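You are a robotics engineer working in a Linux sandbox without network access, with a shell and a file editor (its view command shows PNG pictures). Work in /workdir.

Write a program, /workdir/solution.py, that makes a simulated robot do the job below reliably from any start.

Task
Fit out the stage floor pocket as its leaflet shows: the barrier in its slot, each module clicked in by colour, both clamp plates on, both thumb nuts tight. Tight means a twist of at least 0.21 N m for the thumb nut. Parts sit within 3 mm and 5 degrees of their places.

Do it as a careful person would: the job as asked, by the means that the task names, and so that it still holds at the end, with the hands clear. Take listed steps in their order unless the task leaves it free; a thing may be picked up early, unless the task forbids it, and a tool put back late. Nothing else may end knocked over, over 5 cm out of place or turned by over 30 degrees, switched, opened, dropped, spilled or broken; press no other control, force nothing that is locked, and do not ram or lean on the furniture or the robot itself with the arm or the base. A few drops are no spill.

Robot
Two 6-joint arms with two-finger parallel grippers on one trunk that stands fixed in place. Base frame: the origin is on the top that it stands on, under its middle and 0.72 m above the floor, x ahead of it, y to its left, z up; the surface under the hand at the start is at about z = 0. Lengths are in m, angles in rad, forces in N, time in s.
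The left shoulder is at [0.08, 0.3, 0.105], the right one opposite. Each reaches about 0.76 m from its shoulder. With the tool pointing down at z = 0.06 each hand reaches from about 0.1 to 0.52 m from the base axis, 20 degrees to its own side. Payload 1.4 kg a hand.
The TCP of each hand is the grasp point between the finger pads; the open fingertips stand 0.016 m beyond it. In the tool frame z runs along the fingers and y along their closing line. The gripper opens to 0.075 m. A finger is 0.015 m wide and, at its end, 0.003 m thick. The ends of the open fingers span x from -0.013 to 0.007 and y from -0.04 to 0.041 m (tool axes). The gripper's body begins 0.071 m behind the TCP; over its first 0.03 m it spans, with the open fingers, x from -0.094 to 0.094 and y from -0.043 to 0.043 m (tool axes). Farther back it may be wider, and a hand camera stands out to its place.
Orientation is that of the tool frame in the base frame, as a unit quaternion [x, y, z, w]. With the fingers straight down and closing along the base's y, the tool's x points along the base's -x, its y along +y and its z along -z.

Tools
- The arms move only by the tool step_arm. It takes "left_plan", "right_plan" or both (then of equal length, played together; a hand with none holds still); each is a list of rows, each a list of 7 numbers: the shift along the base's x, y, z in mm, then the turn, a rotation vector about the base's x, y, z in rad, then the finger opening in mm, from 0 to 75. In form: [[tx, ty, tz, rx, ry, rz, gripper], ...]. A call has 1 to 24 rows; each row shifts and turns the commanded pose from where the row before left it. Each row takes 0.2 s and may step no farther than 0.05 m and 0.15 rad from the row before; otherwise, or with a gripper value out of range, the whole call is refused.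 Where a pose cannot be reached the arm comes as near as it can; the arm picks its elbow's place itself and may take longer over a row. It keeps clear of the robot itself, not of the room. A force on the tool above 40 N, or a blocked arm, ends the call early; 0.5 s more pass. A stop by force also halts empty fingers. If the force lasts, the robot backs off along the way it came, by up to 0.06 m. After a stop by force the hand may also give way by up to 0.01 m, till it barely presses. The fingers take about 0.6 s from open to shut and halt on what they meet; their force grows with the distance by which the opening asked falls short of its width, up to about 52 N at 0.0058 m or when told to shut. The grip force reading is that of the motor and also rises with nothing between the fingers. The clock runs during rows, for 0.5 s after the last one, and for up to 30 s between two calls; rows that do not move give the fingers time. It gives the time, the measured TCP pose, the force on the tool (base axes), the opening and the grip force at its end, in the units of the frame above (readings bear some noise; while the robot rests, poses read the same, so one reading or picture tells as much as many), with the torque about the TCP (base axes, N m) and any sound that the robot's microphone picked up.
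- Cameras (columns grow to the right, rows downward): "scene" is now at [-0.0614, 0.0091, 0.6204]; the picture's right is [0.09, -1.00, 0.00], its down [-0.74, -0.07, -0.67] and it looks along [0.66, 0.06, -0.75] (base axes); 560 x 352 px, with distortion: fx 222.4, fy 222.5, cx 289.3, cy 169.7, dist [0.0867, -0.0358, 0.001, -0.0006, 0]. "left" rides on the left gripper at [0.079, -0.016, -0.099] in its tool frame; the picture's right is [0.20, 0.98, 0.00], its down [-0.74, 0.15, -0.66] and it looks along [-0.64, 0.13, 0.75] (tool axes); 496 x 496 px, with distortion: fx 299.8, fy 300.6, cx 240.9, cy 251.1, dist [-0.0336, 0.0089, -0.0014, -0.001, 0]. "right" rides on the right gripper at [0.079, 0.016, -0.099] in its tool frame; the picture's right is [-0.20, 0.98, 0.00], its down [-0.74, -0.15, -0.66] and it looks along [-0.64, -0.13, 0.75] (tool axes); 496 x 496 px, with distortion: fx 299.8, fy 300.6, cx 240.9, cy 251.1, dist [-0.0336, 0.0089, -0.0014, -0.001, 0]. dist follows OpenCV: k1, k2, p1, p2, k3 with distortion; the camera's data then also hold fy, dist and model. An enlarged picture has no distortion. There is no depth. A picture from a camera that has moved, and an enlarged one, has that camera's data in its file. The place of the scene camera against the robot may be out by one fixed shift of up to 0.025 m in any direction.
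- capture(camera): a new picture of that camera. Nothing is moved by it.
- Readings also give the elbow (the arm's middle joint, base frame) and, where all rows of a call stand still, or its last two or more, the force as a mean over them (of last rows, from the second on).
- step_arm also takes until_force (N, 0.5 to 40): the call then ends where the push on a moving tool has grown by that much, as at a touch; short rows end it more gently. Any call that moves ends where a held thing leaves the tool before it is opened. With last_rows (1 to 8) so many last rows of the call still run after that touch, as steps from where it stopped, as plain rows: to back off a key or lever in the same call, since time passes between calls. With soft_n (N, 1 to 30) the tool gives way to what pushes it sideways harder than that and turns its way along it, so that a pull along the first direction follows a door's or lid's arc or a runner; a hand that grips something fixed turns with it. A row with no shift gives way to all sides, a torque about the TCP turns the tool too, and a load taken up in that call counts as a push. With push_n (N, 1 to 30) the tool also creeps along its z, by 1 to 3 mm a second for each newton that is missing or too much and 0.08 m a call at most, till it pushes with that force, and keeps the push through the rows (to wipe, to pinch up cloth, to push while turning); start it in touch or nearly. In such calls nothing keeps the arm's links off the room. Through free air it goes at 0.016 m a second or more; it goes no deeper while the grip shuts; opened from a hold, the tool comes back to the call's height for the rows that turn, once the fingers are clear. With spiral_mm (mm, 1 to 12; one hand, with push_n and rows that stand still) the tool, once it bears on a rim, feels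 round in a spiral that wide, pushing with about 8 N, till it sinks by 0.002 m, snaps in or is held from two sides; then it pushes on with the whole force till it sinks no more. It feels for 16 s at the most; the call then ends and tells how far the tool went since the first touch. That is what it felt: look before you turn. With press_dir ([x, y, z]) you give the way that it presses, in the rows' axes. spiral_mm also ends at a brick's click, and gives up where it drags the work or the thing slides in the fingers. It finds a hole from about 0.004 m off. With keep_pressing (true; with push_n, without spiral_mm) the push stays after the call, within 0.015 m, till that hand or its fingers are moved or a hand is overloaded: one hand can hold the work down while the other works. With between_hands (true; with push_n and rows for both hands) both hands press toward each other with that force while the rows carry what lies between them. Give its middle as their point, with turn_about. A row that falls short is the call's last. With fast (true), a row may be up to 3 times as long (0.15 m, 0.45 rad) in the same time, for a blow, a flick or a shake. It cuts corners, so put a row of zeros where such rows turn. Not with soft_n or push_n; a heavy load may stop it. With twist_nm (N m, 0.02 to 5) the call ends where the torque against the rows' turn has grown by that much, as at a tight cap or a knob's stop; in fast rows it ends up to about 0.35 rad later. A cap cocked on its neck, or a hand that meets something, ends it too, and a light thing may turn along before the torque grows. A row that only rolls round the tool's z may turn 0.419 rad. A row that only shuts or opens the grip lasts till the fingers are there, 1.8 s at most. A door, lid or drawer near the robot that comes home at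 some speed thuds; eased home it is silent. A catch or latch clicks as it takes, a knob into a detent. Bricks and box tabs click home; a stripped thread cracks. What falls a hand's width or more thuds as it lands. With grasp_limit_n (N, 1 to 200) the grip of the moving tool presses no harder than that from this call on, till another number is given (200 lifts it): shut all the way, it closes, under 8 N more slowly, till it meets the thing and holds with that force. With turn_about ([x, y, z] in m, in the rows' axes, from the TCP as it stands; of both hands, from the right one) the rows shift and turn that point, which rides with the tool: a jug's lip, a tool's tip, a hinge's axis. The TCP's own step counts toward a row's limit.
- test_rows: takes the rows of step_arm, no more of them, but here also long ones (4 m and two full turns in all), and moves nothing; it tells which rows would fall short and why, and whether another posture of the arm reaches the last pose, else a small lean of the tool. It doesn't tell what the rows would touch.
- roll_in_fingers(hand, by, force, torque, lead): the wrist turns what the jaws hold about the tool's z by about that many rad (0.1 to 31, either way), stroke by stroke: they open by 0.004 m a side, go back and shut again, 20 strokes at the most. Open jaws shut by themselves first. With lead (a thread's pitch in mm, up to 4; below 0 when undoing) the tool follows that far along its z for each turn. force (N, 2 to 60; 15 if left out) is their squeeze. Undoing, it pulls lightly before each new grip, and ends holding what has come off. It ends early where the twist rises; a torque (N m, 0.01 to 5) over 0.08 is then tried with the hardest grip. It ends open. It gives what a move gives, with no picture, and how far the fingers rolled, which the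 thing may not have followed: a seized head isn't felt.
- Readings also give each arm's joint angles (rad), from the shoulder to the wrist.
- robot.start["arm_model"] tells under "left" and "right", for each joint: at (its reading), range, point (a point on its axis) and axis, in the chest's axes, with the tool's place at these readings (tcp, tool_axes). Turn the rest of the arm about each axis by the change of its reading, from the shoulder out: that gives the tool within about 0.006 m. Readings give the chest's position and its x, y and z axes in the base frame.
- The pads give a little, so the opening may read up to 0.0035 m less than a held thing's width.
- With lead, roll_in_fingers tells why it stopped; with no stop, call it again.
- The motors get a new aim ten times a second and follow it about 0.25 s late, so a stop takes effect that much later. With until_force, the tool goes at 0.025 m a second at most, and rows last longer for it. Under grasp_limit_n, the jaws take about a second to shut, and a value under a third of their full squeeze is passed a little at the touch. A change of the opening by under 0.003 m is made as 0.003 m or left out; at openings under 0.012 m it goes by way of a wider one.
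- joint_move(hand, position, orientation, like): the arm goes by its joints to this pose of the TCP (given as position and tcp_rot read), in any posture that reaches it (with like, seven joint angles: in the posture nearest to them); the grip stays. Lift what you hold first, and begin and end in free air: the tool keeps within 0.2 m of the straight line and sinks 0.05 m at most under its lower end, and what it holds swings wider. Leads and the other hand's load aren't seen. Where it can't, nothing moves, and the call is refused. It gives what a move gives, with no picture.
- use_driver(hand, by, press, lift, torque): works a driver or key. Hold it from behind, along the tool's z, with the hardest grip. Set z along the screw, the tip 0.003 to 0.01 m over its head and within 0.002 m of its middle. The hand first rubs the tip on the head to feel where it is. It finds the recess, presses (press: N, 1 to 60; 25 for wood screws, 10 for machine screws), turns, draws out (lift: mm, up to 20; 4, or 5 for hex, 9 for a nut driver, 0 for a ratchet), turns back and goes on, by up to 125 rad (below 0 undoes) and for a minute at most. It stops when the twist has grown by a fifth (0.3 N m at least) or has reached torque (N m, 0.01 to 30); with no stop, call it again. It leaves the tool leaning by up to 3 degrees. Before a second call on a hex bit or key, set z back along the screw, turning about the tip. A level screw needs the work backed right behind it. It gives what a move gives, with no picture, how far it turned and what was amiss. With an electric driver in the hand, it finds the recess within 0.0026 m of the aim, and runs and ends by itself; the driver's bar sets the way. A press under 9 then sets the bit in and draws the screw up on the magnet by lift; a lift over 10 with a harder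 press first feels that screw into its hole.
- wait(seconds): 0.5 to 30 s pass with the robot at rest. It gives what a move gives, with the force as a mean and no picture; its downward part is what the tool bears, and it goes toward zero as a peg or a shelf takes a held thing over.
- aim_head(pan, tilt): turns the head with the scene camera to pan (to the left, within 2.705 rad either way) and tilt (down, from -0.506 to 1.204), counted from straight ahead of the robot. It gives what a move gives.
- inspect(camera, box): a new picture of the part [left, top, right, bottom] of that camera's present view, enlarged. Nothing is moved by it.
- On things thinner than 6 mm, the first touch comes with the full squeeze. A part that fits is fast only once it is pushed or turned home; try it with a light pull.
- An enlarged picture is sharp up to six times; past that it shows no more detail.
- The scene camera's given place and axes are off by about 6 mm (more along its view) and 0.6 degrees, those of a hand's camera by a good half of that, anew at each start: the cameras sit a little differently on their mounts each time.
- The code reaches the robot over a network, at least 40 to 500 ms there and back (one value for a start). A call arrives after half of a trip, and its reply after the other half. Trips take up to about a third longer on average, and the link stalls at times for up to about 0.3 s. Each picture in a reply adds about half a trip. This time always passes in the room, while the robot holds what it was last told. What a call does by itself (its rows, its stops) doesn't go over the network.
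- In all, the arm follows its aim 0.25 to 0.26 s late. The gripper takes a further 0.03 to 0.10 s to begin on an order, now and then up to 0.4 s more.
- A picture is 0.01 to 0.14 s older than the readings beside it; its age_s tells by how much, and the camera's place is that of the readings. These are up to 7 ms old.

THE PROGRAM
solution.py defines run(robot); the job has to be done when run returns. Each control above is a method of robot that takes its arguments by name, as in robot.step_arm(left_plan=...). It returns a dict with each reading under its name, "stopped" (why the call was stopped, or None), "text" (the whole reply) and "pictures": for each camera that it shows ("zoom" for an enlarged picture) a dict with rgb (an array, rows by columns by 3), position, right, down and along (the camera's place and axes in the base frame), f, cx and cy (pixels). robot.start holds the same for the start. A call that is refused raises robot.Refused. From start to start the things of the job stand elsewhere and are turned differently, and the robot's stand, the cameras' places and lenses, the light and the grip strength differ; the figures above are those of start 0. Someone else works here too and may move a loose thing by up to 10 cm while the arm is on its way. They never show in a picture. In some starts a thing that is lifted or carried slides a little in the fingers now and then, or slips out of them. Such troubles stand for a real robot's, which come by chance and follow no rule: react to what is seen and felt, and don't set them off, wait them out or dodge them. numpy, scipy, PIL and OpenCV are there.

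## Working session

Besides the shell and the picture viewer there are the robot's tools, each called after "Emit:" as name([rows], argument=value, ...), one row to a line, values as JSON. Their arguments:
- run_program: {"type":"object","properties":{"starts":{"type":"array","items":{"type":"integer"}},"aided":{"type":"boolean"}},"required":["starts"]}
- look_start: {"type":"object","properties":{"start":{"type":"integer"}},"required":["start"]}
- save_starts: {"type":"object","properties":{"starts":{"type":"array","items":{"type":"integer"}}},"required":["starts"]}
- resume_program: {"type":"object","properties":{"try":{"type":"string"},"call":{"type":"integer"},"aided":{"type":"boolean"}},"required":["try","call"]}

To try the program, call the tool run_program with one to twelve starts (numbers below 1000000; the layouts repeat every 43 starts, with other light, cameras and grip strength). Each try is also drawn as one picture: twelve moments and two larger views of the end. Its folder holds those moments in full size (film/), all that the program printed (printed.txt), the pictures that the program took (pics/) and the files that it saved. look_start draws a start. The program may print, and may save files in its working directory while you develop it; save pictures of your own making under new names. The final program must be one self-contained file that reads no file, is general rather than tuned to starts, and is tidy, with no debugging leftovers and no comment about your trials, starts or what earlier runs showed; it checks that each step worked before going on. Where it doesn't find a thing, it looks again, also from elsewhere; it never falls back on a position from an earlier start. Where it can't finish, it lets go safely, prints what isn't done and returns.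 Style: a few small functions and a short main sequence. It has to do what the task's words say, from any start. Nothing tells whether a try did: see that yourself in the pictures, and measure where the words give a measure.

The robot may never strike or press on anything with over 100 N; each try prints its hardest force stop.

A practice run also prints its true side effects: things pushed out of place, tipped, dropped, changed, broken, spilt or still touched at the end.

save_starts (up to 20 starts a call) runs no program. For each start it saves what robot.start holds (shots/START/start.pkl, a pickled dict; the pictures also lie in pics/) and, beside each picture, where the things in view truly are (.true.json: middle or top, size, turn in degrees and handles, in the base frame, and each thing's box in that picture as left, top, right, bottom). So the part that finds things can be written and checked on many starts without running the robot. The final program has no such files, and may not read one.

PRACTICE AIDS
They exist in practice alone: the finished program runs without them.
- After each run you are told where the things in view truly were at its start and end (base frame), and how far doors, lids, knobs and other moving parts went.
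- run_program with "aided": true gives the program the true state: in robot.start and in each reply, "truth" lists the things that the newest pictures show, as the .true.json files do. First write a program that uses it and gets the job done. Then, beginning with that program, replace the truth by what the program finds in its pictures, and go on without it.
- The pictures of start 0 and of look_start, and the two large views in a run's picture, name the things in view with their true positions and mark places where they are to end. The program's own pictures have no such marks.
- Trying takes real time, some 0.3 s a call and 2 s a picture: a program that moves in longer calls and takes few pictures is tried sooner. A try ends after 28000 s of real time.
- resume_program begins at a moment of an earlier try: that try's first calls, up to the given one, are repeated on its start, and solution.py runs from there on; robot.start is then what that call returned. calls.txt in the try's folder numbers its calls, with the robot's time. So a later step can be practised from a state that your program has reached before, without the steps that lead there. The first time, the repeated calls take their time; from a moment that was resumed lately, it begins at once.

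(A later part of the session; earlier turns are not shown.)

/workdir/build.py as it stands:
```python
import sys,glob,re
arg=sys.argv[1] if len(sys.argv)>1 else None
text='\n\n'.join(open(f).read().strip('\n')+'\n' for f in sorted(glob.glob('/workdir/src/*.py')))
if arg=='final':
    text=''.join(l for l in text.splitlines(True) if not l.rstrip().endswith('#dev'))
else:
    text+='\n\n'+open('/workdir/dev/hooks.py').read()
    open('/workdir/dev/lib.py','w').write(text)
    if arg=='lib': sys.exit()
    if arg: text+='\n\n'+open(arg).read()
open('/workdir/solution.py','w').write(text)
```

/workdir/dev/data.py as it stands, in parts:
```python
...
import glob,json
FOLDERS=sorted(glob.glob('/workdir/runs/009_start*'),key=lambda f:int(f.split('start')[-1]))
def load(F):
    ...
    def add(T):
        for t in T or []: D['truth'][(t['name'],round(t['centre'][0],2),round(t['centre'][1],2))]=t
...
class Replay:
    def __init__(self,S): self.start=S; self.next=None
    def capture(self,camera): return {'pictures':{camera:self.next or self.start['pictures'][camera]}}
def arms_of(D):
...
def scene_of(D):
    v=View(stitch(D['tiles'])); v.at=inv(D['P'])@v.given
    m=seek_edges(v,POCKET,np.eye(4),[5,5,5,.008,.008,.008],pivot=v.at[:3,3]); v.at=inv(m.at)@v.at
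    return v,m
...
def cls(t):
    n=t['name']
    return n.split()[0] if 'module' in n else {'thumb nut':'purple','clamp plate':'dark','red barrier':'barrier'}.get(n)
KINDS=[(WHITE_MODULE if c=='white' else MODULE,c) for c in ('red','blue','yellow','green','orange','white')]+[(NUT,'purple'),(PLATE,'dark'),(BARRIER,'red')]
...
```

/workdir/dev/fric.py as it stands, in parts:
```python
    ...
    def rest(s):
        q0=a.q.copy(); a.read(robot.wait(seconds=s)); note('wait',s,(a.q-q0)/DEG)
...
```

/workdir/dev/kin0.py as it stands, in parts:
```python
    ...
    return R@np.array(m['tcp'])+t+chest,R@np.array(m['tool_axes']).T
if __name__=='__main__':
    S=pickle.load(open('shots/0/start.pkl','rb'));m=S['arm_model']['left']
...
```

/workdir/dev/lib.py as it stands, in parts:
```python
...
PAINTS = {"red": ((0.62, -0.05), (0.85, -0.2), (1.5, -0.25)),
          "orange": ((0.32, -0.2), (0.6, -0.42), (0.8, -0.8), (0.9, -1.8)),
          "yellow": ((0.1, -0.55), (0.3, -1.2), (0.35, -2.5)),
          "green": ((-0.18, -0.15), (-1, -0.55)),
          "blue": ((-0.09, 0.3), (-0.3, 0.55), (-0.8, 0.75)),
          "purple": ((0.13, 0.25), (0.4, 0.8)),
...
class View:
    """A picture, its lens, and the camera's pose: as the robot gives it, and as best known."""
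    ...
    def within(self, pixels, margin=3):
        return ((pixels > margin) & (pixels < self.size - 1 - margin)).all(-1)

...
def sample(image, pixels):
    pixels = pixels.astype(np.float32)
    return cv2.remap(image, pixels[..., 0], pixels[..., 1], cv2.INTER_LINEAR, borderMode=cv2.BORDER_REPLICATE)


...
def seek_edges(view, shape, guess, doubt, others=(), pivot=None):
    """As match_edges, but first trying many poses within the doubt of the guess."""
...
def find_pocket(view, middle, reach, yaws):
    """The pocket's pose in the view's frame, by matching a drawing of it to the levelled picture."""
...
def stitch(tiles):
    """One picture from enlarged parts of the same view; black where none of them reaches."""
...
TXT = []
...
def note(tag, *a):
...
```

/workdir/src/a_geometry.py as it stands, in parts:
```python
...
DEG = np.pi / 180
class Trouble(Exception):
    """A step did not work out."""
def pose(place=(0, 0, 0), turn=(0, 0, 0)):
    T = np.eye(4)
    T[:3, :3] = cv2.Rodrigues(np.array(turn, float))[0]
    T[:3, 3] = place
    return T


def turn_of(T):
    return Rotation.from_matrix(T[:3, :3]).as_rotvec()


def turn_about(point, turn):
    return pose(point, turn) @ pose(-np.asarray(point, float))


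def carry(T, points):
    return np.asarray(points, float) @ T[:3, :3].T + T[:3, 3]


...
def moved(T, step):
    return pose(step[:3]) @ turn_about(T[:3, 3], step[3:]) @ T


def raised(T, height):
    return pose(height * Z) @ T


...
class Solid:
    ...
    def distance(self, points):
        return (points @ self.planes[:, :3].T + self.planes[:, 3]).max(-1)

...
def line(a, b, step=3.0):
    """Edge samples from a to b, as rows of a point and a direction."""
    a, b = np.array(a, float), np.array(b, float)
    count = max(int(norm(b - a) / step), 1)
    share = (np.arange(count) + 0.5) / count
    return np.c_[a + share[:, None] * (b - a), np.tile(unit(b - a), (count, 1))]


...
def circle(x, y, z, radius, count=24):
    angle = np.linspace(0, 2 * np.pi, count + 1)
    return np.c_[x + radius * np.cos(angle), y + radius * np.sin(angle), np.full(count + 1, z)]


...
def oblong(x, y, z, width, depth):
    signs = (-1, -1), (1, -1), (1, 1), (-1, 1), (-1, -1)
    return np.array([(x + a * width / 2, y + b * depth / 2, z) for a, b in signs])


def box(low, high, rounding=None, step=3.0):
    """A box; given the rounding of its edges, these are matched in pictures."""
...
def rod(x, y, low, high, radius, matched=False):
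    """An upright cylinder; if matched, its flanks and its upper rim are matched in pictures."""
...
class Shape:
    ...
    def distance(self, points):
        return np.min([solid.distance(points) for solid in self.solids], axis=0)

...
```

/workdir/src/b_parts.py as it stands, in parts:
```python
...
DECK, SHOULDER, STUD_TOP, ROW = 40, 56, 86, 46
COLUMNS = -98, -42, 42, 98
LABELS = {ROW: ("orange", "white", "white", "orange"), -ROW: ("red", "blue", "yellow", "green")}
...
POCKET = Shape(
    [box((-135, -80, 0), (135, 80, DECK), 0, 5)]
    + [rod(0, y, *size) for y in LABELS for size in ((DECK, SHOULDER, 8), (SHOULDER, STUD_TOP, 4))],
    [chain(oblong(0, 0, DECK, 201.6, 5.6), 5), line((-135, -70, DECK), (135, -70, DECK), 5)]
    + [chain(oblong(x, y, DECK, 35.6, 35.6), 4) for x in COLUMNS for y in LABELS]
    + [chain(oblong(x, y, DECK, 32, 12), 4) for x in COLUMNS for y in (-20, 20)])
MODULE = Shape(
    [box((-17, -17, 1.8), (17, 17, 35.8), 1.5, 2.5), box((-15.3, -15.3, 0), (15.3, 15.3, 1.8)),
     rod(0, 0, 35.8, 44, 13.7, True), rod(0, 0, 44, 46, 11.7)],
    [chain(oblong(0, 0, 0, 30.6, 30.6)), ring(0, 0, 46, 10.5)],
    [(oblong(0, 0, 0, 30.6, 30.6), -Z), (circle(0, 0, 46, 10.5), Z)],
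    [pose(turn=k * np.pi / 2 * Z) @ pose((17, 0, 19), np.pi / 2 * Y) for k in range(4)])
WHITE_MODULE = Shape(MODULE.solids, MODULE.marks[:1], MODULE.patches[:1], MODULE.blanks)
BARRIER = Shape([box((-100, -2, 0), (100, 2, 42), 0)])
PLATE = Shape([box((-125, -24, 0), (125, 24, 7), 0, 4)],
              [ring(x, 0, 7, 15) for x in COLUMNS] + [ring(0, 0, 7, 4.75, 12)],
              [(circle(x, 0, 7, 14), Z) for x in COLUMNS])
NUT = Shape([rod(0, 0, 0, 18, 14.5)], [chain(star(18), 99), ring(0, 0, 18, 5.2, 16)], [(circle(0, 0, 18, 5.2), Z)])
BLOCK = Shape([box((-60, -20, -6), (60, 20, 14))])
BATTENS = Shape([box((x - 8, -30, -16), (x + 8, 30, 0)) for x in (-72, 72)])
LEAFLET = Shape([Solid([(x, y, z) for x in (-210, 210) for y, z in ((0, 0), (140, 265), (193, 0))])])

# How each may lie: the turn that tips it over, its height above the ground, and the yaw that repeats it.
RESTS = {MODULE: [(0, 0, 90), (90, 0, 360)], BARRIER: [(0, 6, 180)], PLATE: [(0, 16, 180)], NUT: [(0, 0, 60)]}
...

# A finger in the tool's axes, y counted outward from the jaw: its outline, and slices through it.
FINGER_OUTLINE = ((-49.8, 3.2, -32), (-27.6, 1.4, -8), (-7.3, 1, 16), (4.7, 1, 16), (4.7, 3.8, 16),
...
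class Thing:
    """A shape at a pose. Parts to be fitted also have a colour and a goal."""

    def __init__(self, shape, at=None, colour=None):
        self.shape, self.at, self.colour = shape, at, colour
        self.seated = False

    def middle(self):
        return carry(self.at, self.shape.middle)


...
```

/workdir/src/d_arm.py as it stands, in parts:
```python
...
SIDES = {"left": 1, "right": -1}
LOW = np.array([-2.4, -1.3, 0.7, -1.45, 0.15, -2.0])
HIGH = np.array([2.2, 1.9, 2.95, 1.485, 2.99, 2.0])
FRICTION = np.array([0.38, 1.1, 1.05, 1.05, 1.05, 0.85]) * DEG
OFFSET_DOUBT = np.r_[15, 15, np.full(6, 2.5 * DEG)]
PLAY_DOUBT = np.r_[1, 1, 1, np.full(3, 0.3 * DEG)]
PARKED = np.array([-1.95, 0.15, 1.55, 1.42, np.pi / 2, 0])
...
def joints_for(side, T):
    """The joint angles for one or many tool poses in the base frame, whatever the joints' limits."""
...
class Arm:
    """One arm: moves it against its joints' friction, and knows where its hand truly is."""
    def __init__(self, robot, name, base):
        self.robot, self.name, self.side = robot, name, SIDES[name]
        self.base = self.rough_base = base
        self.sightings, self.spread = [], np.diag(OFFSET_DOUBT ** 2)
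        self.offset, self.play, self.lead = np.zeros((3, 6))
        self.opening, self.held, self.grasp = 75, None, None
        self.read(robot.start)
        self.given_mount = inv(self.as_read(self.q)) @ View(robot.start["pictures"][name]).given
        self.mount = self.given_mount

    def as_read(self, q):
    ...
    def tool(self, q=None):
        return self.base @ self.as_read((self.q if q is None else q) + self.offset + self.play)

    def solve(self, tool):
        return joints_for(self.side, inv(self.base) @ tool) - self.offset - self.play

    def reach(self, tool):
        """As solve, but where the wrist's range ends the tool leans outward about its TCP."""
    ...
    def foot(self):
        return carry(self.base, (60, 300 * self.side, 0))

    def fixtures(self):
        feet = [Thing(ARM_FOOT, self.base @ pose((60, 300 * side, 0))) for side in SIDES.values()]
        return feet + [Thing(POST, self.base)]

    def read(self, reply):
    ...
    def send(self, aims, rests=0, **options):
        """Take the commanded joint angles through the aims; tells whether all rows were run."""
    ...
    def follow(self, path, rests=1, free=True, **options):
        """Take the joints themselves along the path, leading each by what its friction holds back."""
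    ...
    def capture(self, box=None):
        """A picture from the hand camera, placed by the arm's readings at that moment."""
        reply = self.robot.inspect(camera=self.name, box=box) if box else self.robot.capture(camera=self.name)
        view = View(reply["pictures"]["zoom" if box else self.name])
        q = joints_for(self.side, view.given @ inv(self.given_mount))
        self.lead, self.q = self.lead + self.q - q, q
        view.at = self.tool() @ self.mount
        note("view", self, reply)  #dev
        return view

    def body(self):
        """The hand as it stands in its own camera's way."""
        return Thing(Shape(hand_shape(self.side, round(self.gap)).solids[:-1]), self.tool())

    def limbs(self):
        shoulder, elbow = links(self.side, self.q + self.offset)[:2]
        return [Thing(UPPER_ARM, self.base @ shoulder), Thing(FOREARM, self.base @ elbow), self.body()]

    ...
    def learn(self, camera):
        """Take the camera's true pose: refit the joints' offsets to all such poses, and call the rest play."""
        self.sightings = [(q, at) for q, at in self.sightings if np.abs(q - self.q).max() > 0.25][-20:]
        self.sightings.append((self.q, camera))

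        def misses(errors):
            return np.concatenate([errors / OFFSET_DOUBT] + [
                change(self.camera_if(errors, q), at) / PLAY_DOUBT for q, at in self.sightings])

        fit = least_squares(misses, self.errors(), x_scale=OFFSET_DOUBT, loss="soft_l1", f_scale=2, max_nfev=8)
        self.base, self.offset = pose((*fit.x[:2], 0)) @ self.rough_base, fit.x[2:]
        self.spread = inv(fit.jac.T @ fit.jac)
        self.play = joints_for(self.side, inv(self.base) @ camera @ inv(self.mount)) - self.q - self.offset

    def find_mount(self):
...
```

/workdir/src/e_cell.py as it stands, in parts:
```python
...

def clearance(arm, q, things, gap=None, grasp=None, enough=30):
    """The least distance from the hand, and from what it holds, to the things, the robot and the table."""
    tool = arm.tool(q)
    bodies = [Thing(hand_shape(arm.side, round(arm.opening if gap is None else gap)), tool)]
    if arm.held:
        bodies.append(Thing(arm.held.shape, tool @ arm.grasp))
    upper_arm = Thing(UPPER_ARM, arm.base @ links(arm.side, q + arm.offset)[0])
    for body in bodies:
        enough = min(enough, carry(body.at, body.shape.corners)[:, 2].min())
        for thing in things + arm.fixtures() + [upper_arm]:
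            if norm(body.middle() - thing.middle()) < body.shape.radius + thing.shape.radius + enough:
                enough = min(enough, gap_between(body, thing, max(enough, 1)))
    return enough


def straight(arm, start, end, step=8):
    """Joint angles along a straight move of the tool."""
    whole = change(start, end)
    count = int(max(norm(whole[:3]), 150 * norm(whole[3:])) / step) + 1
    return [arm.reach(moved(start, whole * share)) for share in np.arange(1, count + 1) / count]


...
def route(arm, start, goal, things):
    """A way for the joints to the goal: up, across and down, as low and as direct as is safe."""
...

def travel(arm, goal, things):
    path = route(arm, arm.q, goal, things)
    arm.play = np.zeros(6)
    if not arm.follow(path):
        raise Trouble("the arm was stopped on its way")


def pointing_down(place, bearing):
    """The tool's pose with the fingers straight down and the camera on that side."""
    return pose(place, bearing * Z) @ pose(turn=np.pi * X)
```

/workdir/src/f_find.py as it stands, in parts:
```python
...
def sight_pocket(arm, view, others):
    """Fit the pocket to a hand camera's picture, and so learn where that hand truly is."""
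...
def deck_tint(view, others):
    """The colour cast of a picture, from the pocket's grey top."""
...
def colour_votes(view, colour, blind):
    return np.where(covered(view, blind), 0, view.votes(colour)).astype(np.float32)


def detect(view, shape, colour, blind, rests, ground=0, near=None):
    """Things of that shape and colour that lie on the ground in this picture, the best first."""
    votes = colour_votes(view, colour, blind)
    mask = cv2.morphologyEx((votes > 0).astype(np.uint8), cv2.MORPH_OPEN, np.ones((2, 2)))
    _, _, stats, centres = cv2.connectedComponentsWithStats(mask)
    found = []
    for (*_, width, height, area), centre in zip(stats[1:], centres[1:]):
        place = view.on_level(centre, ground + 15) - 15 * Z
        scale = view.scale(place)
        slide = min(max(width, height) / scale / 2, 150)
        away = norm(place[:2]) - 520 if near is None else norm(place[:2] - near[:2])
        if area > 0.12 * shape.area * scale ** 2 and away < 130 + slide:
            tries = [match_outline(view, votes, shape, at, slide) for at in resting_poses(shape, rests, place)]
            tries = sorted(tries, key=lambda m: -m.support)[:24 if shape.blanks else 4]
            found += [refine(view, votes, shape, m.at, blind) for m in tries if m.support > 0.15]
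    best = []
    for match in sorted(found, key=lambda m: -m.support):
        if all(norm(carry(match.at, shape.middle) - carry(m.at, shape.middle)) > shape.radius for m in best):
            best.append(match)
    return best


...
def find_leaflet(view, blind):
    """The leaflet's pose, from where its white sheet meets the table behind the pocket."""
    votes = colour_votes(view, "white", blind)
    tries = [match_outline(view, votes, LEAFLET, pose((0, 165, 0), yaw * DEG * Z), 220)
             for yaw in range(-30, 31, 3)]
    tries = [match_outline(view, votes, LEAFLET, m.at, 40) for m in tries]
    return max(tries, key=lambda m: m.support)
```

```bash
cd /workdir
python3 - <<'E'
p='/workdir/src/b_parts.py'; s=open(p).read()
s=s.replace("(17, 17, 35.8), 1.5, 2.5), box((-15.3, -15.3, 0), (15.3, 15.3, 1.8))","(17, 17, 35.8), 1.7, 2.5), box((-15.5, -15.5, 0), (15.5, 15.5, 1.8))").replace("30.6, 30.6","31, 31").replace("44, 13.7, True), rod(0, 0, 44, 46, 11.7)","44.2, 14, True), rod(0, 0, 44.2, 46, 12.2)")
a=s.index('# How each may lie'); b=s.index('# A finger in')
s=s[:a]+s[b:]
s=s.replace('''    """A shape at a pose. Parts to be fitted also have a colour and a goal."""

    def __init__(self, shape, at=None, colour=None):
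        self.shape, self.at, self.colour = shape, at, colour
        self.seated = False
''','''    """A shape at a pose."""

    def __init__(self, shape, at):
        self.shape, self.at = shape, at
''')
s+='''

def grip(tips, yaw, pitch):
    """The tool's pose with its fingertips at that point, turned and then pitched about the closing line."""
    return pose(tips, yaw * DEG * Z) @ pose(turn=pitch * DEG * Y) @ pose(16 * Z, np.pi * X)


class Part(Thing):
    """A thing to be fitted.

    rests: how it is laid out, each as (tip in degrees, height above the ground, yaw that repeats it).
    falls: how else it may come to lie. grips: tool poses in its frame by which it can be fitted.
    shifts: those by which it can only be moved. lift: how far above its seat the fitting begins.
    """
    falls, shifts, stand = [], [], None

    def __init__(self, shape, colour):
        super().__init__(shape, None)
        self.colour, self.seat = colour, None

    def __str__(self):
        return f"{self.colour} {type(self).__name__.lower()}"

    def width(self, hold):
        return np.ptp(self.shape.corners @ hold[:3, 1])


class Barrier(Part):
    rests, falls, stand, lift = [(0, 6, 180)], [(90, 0, 180)], BLOCK, 30
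    grips = [grip((x, 0, 24), yaw, pitch) for x, yaw in ((45, 0), (-45, 180)) for pitch in (0, 12, -12, 24)]


class Module(Part):
    rests, falls, lift = [(0, 0, 90), (90, 0, 360)], [(180, 0, 90)], 28
    grips = [grip((0, 0, 23.5), yaw, pitch) for yaw in range(0, 360, 90) for pitch in (0, 9, -9, 18, -18)]
    shifts = [grip((0, 0, 18), yaw, pitch) @ pose(3 * Z) for yaw in range(0, 360, 90)
              for size in (40, 45, 50, 75, 90, 105, 135) for pitch in (size, -size)]


class Plate(Part):
    rests, falls, stand, lift = [(0, 16, 180)], [(0, 0, 180)], BATTENS, 36
    grips = [grip((0, 0, -2), yaw, pitch) for yaw in (0, 180) for pitch in (0, 12, -12, 24, -24)]


class Nut(Part):
    rests, falls, lift = [(0, 0, 60)], [(90, 0, 180)], 30
    grips = [grip((0, 0, 5), yaw, pitch) for yaw in range(0, 360, 60) for pitch in (0, 10, -10, 20, -20)]
'''
open(p,'w').write(s)
p='/workdir/src/f_find.py'; s=open(p).read()
s=s.replace('''def detect(view, shape, colour, blind, rests, ground=0, near=None):
    """Things of that shape and colour that lie on the ground in this picture, the best first."""
    votes = colour_votes(view, colour, blind)
''','''def detect(view, part, blind, rests, ground=0, near=None):
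    """Things like that part that lie on the ground in this picture, the best first."""
    shape, votes = part.shape, colour_votes(view, part.colour, blind)
''')
open(p,'w').write(s)
p='/workdir/src/d_arm.py'; s=open(p).read()
s=s.replace("OFFSET_DOUBT =","STIFFNESS = np.array([80, 80, 80, 80, 12, 12]) * 1000.0\nOFFSET_DOUBT =")
s=s.replace("        self.mount = self.given_mount\n","        self.mount, self.tint = self.given_mount, np.ones(3)\n")
s=s.replace("        view.at = self.tool() @ self.mount\n","        view.at, view.tint = self.tool() @ self.mount, self.tint\n")
s=s.replace('''    def capture(self''','''    def go(self, *tools, step=8, **options):
        """Move the tool in straight lines through these poses."""
        path = []
        for start, end in zip((self.tool(),) + tools, tools):
            path += straight(self, start, end, step)
        return self.follow(path, **options)

    def open(self, width):
        self.opening = float(np.clip(width, 0, 75))
        self.send([], 2)

    def lean_for(self, q, force, point):
        """How far the joints' aims must lie beyond q for the hand to press so on that point."""
        spot = carry(inv(self.tool(q)), point)
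        rate = np.array([carry(self.tool(q + 1e-4 * e), spot) - point for e in np.eye(6)]) / 1e-4
        return rate @ force / STIFFNESS

    def capture(self''')
s=s.replace('''        self.play = joints_for(self.side, inv(self.base) @ camera @ inv(self.mount)) - self.q - self.offset
''','''        self.trust(camera)

    def trust(self, camera):
        self.play = joints_for(self.side, inv(self.base) @ camera @ inv(self.mount)) - self.q - self.offset
''')
open(p,'w').write(s)
E
cat > src/g_cell.py <<'E'
# ---------------------------------------------------------------- the workplace

class Cell:
    """The robot and all that it knows of the table."""

    def __init__(self, robot):
        self.robot, self.pocket, self.leaflet, self.stands = robot, Thing(POCKET, np.eye(4)), None, []
        self.base = inv(self.locate_pocket())
        self.arms = [Arm(robot, name, self.base) for name in SIDES]
        modules = [Module(WHITE_MODULE if colour == "white" else MODULE, colour)
                   for colour in sorted(sum(LABELS.values(), ()))]
        self.parts = ([Barrier(BARRIER, "red")] + modules
                      + [Nut(NUT, "purple") for _ in LABELS] + [Plate(PLATE, "dark") for _ in LABELS])
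        self.overview = None

    def locate_pocket(self):
        """The pocket's pose in the robot's base frame."""
        for pan in 0, 0.6, -0.6:
            self.robot.aim_head(pan=pan, tilt=0.9)
            view = View(self.robot.capture(camera="scene")["pictures"]["scene"])
            rough = find_pocket(view, (400, 0), 450, np.arange(0, 360, 4) * DEG)
            found = seek_edges(view, POCKET, rough.at, (4, 4, 8, 0.01, 0.01, 0.03))
            if found.support > 0.6:
                return pose(found.at[:3, 3] * (1, 1, 0), turn_of(found.at)[2] * Z)
        raise Trouble("the pocket is not to be seen")

    def things(self, *apart):
        """All that is known to stand on the table, apart from these and from what the hands hold."""
        apart += tuple(arm.held for arm in self.arms)
        return [thing for thing in [self.pocket, self.leaflet] + self.stands + self.parts
                if thing and thing.at is not None and thing not in apart]

    def travel(self, arm, goal, *apart):
        """Take this arm to the goal; the other one is parked first."""
        for other in self.arms:
            if other is not arm and goal is not PARKED:
                self.park(other)
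        path = route(arm, arm.q, goal, self.things(*apart))
        arm.play = np.zeros(6)
        if not arm.follow(path):
            raise Trouble("the arm was stopped on its way")

    def park(self, arm):
        if np.abs(arm.q - PARKED).max() > 0.15:
            self.travel(arm, PARKED)

    def photograph(self, aside=0):
        """An enlarged picture of the table from the head camera, placed by the pocket in it."""
        ahead = carry(inv(self.base), (aside, -40, 0)) + 60 * X
        self.robot.aim_head(pan=float(np.arctan2(ahead[1], ahead[0])), tilt=float(np.arctan2(620, norm(ahead))))
        whole = View(self.robot.capture(camera="scene")["pictures"]["scene"])
        whole.at = self.base @ whole.given
        corners = whole.pixels(oblong(aside, -60, 0, 1040, 640))
        low, high = corners.min(0).clip(0, whole.size), corners.max(0).clip(0, whole.size)
        tile = np.round(whole.focal[0] / 10) * np.array([8, 5])
        starts = [np.linspace(a, b - c, int((b - a - 8) / (c - 8)) + 1) for a, b, c in zip(low, high, tile)]
        boxes = [np.r_[start, start + tile].astype(int).tolist() for start in itertools.product(*starts)]
        view = View(stitch([self.robot.inspect(camera="scene", box=box)["pictures"]["zoom"] for box in boxes]))
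        view.at = self.base @ view.given
        others = [part for part in self.parts if part.seat is not None] + self.robot_body()
        found = seek_edges(view, POCKET, np.eye(4), (6, 6, 6, 0.009, 0.009, 0.009), others, view.at[:3, 3])
        note("overview", len(boxes), found.support, found.at)  #dev
        if found.support > 0.5:
            view.at = inv(found.at) @ view.at
        view.tint = self.overview.tint if self.overview else deck_tint(view, others)
        return view

    def robot_body(self):
        return self.arms[0].fixtures() + [limb for arm in self.arms for limb in arm.limbs()]

    def survey(self, aside=0):
        """Map the loose parts with the head camera."""
        for arm in self.arms:
            self.park(arm)
        view = self.overview = self.photograph(aside)
        blind = [self.pocket] + self.robot_body() + [part for part in self.parts if part.seat is not None]
        self.leaflet = self.leaflet or Thing(LEAFLET, find_leaflet(view, blind).at)
        blind.append(self.leaflet)
        loose = sorted((part for part in self.parts if part.seat is None), key=lambda part: part.colour not in PAINTS)
        for _, alike in itertools.groupby(loose, str):
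            alike = list(alike)
            found = [match for match in detect(view, alike[0], blind, alike[0].rests) if match.support > 0.48]
            for part, match in itertools.zip_longest(alike, found[:len(alike)]):
                part.at = match and levelled(part, match.at)
                note("found", part, match and match.support, part.at)  #dev
                if match:
                    blind.append(part)
                    if part.stand and all(norm((part.at - stand.at)[:2, 3]) > 60 for stand in self.stands):
                        self.stands.append(Thing(part.stand, part.at))

    def calibrate(self, arm):
        """Find the errors of the arm's joints, from looks at the pocket out of three directions."""
        toward = np.arctan2(*arm.foot()[1::-1])
        for swing, height in (0, 150), (-1, 170), (1, 130), (-0.5, 190), (0.5, 160):
            place = carry(pose(turn=toward * Z), (50 + 60 * np.cos(swing), 60 * np.sin(swing), height))
            if len(arm.sightings) < 3:
                try:
                    self.travel(arm, arm.reach(pointing_down(place, toward + swing)))
                except Trouble:
                    continue
                view = arm.capture()
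                if sight_pocket(arm, view, self.things(self.pocket)):
                    arm.tint = deck_tint(view, self.things(self.pocket) + [arm.body()])
        if not arm.sightings:
            raise Trouble(f"the {arm.name} hand's camera does not find the pocket")

    def free_spots(self):
        """Places on bare table, each with the room round it."""
        places = np.array([(x, y, 0) for x in range(-540, 541, 45) for y in range(-400, 101, 40)], float)
        pixels = self.overview.pixels(places[:, None] + circle(0, 0, 0, 35, 8))
        wood = (sample(self.overview.votes("wood"), pixels) > -0.5) & self.overview.within(pixels)
        things = self.things() + self.arms[0].fixtures()
        room = np.min([thing.shape.distance(carry(inv(thing.at), places + 10 * Z)) for thing in things], axis=0)
        keep = (wood.mean(1) > 0.7) & (room > 45)
        return places[keep], room[keep]


def levelled(part, at):
    """The nearest pose in which the part lies squarely on the table, on its stand or on the pocket."""
    up = np.round(at[2, :3]) if np.abs(at[2, :3]).max() > 0.9 else at[2, :3]
    at = turn_about(carry(at, part.shape.middle), np.cross(at[:3, :3] @ up, Z)) @ at
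    low = carry(at, part.shape.corners)[:, 2].min()
    return raised(at, min([0, DECK] + [rest[1] for rest in part.rests], key=lambda level: abs(level - low)) - low)


# ---------------------------------------------------------------- choosing grips

def strain(arm, tools):
    """For tool poses: a cost that grows toward the joints' limits and is endless beyond them."""
    q = arm.solve(tools)
    spare = np.minimum(q - LOW, HIGH - q) / (0.3, 0.3, 0.3, 0.15, 0.3, 0.25)
    return np.where((spare > 0).all(-1), (np.clip(1 - spare, 0, 1) ** 2).sum(-1) * 3, np.inf)


def plan_move(cell, part, seats):
    """The first move on the best way to one of the seats, as (arm, grip, place), regrips allowed for."""
    spots, room = cell.free_spots()
    lying = [part.at] if part.at[2, 2] < 0.9 else []
    turns = [pose(turn=yaw * DEG * Z) @ pose(turn=turn_of(at)) @ pose(-part.shape.middle)
             for at in [np.eye(4)] + lying for yaw in range(0, 360, 30)]
    turns = np.array([raised(at, -carry(at, part.shape.corners)[:, 2].min()) for at in turns])
    places = np.vstack([[part.at], seats] + [pose(spot) @ turns for spot in spots])
    fits = slice(1, 1 + len(seats))
    holds = np.array(part.grips + part.shifts)
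    tools = places[:, None] @ holds
    lifts = np.r_[20, [part.lift] * len(seats), [20] * (len(places) - 1 - len(seats))]
    over = tools + lifts[:, None, None, None] * np.outer((0, 0, 1, 0), (0, 0, 0, 1))
    cost = np.array([np.maximum(strain(arm, tools), strain(arm, over)) for arm in cell.arms])
    cost += np.where(tools[..., 2, 2] < -0.6, 2 * (1 + tools[..., 2, 2]), np.inf)
    cost[:, fits, len(part.grips):] = np.inf
    cost[:, fits] += 15 * (1 + tools[fits, :, 2, 2])
    cost[:, fits.stop:] += (np.repeat(30 / room, len(turns)) + norm((places - seats[0])[fits.stop:, :2, 3], axis=1) / 500)[:, None]
    checked = set()
    for _ in range(400):
        moves = cheapest_moves(cost, fits)
        ends = [(side, place, hold) for side, hold, *both in moves for place in both]
        fresh = [end for end in ends if end not in checked]
        if not moves:
            break
        if not fresh:
            side, hold, _, place = moves[0]
            note("plan", part, len(checked), [(m[0], m[1], round(cost[m[0], m[2], m[1]] + cost[m[0], m[3], m[1]], 1)) for m in moves])  #dev
            return cell.arms[side], holds[hold], places[place]
        for side, place, hold in fresh:
            arm, gap = cell.arms[side], part.width(holds[hold]) + 12
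            others = cell.things(part, *([cell.pocket] if place in range(fits.start, fits.stop) else []))
            spare = min(clearance(arm, arm.solve(T[place, hold]), others, gap, enough=12) for T in (tools, over))
            cost[side, place, hold] += np.inf if spare < 2.5 else 12 / spare - 1
            checked.add((side, place, hold))
    raise Trouble(f"no grip gets the {part} to its seat")


def cheapest_moves(cost, fits):
    """The cheapest chain of moves (side, hold, from, to) from place 0 to a seat; cost is [side, place, hold]."""
    left = np.full(cost.shape[1], np.inf)
    left[fits] = 0
    onward = []
    for _ in range(4):
        onward.append(cost + left[:, None])
        left = np.minimum(left, 8 + (cost + onward[-1].min(1, keepdims=True)).min((0, 2)))
    moves, place = [], 0
    while np.isfinite(left[place]) and left[place] > 0:
        after = onward.pop()
        side, hold = np.unravel_index((cost[:, place] + after.min(1)).argmin(), after[:, 0].shape)
        moves.append((side, hold, place, after[side, :, hold].argmin()))
        place = moves[-1][3]
    return moves
E
python3 - <<'E'
p='/workdir/src/e_cell.py'; s=open(p).read()
a=s.index('def travel('); b=s.index('def pointing_down')
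s=s[:a]+s[b:]
s=s.replace("gap=None, grasp=None, enough=30","gap=None, enough=30")
open(p,'w').write(s)
E
mv src/e_cell.py src/e_way.py
cat > dev/t17.py <<'E'
import sys;sys.path[:0]=['/workdir/dev','/workdir']
from data import *
import os
def fake_cell(F):
    f=f'/tmp/cell{F[-2:]}.pkl'; D=load(F)
    c=Cell.__new__(Cell); Cell.locate_pocket=lambda s:D['P']; Cell.__init__(c,Replay(D['S']))
    for a in c.arms: a.q=PARKED.copy()
    v,m=scene_of(D); v.tint=deck_tint(v,[]); c.overview=v
    if os.path.exists(f):
        ats,c.leaflet,c.stands=pickle.load(open(f,'rb'))
        for p,at in zip(c.parts,ats): p.at=at
    else:
        c.photograph=lambda aside:v; c.survey(); pickle.dump(([p.at for p in c.parts],c.leaflet,c.stands),open(f,'wb'))
    return c
def seats_for(shape,x,y,z,n): return [pose((x,y,z),k*2*np.pi/n*Z) for k in range(n)]
if __name__=='__main__':
  for F in FOLDERS:
    c=fake_cell(F); TXT.clear(); t0=time.time()
    jobs=[('red barrier',0,0,20,2)]+[(col+' module',x,y,20,4) for y in LABELS for x,col in zip(COLUMNS,LABELS[y])]+[('dark plate',0,y,56,2) for y in LABELS]+[('purple nut',0,y,63,12) for y in LABELS]
    out=[]
    for name,x,y,z,n in jobs:
        P=[p for p in c.parts if str(p)==name and p.seat is None and p.at is not None]
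        if not P: out.append(name+' missing'); continue
        p=min(P,key=lambda p:norm(p.at[:2,3]-(x,y))); S=seats_for(p.shape,x,y,z,n)
        try: plan_move(c,p,S); out.append(TXT[-1].split('plan ')[1].replace('np.int64','').replace('np.float64','').replace('(','').replace('), ',',').replace(')','').replace(' module',''))
        except Trouble as e: out.append('FAIL '+name)
        p.at=p.seat=S[0]
    print(F[-7:],round(time.time()-t0),' | '.join(out))
E
python3 build.py lib; time python3 dev/t17.py
```

```text
_start0 7 red barrier 4 [0,0,0.2] | orange 6 [0,10,0.0] | white 6 [0,0,0.1] | white 44 [0,65,2.4,0,1,1.1] | orange 5 [0,8,1.2] | red 151 [1,38,5.7,0,0,0.7] | blue 45 [0,36,2.3,0,0,0.7] | yellow 3 [0,0,0.0] | green 169 [0,65,2.2,0,1,0.9] | dark plate 6 [0,6,1.0] | dark plate 2 [1,3,3.2] | purple nut 68 [0,21,4.6] | FAIL purple nut
_start2 10 red barrier 2 [0,4,0.2] | orange 295 [0,42,0.9,0,65,3.5,0,5,1.0] | white 438 [0,42,1.0,0,36,3.5,0,5,0.9] | white 4 [1,10,1.0,0,1,1.2] | orange 2 [0,13,0.9] | red 87 [1,65,2.6,0,5,1.1] | FAIL blue module | yellow 422 [0,42,0.8,0,36,3.2,0,0,0.8] | green 198 [1,42,0.6,1,36,2.7,1,1,0.8] | FAIL dark plate | dark plate 6 [0,0,0.6] | purple nut 44 [0,16,4.6] | purple nut 96 [0,25,2.8]
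_start3 5 red barrier 6 [0,4,0.7] | orange 77 [0,42,0.9,0,36,3.4,0,6,1.2] | white 132 [1,63,4.5,0,6,1.5] | white 2 [1,1,0.4] | orange 394 [1,69,1.2,1,65,3.5,1,1,1.3] | red 43 [1,38,2.7,0,0,0.6] | blue 32 [0,36,2.3,0,5,0.7] | yellow 2 [0,11,0.2] | green 48 [1,36,2.3,1,5,0.7] | dark plate 4 [0,3,2.3] | dark plate 4 [1,6,1.0] | purple nut 33 [0,22,7.6] | purple nut 66 [1,10,3.3]
_start5 8 red barrier 8 [1,4,0.8] | orange 2 [0,6,0.2] | white 602 [0,42,1.0,1,65,3.5,0,1,1.3] | white 2 [1,16,0.3] | orange 403 [1,71,0.8,1,65,3.3,1,6,1.1] | red 32 [1,36,2.5,0,0,0.6] | blue 186 [0,38,3.1,0,0,0.7] | yellow 235 [0,38,3.2,1,5,0.7] | green 317 [1,42,0.7,1,36,2.9,1,0,0.7] | dark plate 4 [0,3,2.3] | dark plate 4 [1,1,1.0] | purple nut 35 [1,27,7.9] | purple nut 74 [0,20,3.3]
_start7 6 red barrier 2 [0,4,0.2] | orange 171 [0,71,0.6,0,36,2.7,0,5,0.6] | white 59 [0,65,2.3,0,5,0.8] | white 345 [0,42,0.9,0,36,3.3,0,5,0.9] | orange 4 [0,5,0.2] | red 35 [1,65,2.6,0,10,1.0] | FAIL blue module | yellow module missing | green 31 [1,65,2.3,0,0,0.7] | dark plate 5 [0,7,1.2] | FAIL dark plate | purple nut 79 [0,20,2.8] | purple nut 18 [0,18,8.4]
_start9 9 red barrier 2 [1,0,0.2] | orange 682 [0,42,0.9,1,65,3.3,1,0,0.9] | white 55 [0,65,2.5,1,5,0.9] | white 267 [1,69,1.3,1,36,3.4,1,6,1.2] | orange 114 [1,65,2.5,1,8,2.0] | red 360 [1,42,0.7,1,65,3.0,1,5,0.7] | blue 29 [1,36,2.3,1,5,0.7] | yellow 18 [1,36,2.3,1,0,0.7] | green 41 [1,42,0.6,1,36,2.8,1,0,0.7] | FAIL dark plate | dark plate 6 [1,1,1.1] | purple nut 58 [1,20,4.5] | FAIL purple nut
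start11 7 red barrier 6 [0,0,0.8] | orange 203 [0,65,2.8,0,6,1.2] | white 360 [0,71,1.0,0,65,3.5,0,1,1.4] | white 275 [1,65,5.1,1,8,1.8] | orange 162 [1,42,0.9,0,65,3.3,1,6,1.1] | red 114 [0,63,6.3,0,5,0.9] | blue 50 [1,65,2.4,0,15,0.9] | yellow 54 [1,65,2.3,1,5,0.8] | green 75 [1,65,2.5,1,5,0.7] | dark plate 4 [1,8,2.4] | dark plate 2 [0,6,1.0] | purple nut 28 [1,23,8.4] | purple nut 70 [0,0,3.2]
start12 11 red barrier 6 [1,4,0.7] | orange 651 [0,67,3.5,0,65,3.4,0,6,1.2] | white 144 [1,36,2.6,0,13,1.9] | white 4 [0,10,1.0,1,1,1.3] | orange 126 [1,42,0.7,1,36,2.9,1,6,0.9] | red 522 [1,71,0.8,0,65,3.2,0,5,0.8] | blue 212 [0,38,2.9,0,0,0.8] | yellow 364 [0,73,1.0,1,65,3.1,1,0,0.7] | green 216 [1,42,0.6,1,36,3.0,1,5,0.6] | dark plate 2 [1,8,2.3] | dark plate 4 [0,1,1.0] | purple nut 22 [0,23,8.6] | purple nut 72 [1,15,3.1]
start14 5 red barrier 6 [0,4,0.5] | orange 529 [0,42,0.9,0,65,3.4,0,6,1.2] | white 5 [0,11,0.2] | white 2 [1,1,0.7] | orange 143 [1,65,2.5,1,1,1.1] | red 25 [1,36,2.2,0,0,0.6] | blue 74 [1,65,2.4,0,0,0.7] | yellow 2 [0,6,0.2] | green 106 [0,65,2.3,1,5,0.8] | dark plate 4 [1,8,2.3] | dark plate 2 [0,6,1.0] | purple nut 23 [1,28,8.4] | purple nut 76 [0,20,3.0]
start15 7 red barrier 6 [0,0,0.7] | orange 430 [0,42,0.8,0,36,3.2,0,6,1.1] | white 5 [0,11,0.4] | white 221 [1,65,2.8,1,1,1.7] | orange 240 [0,65,2.6,1,6,1.3] | red 23 [1,36,2.2,0,0,0.7] | blue 259 [0,42,0.7,0,36,3.1,0,5,0.8] | yellow 2 [0,16,0.2] | green 231 [0,65,4.0,1,5,0.9] | dark plate 4 [1,8,2.3] | dark plate 2 [0,6,1.4] | purple nut 26 [1,23,8.4] | purple nut 78 [0,15,3.2]
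real	2m37.349s
user	2m34.859s
sys	0m1.525s
```

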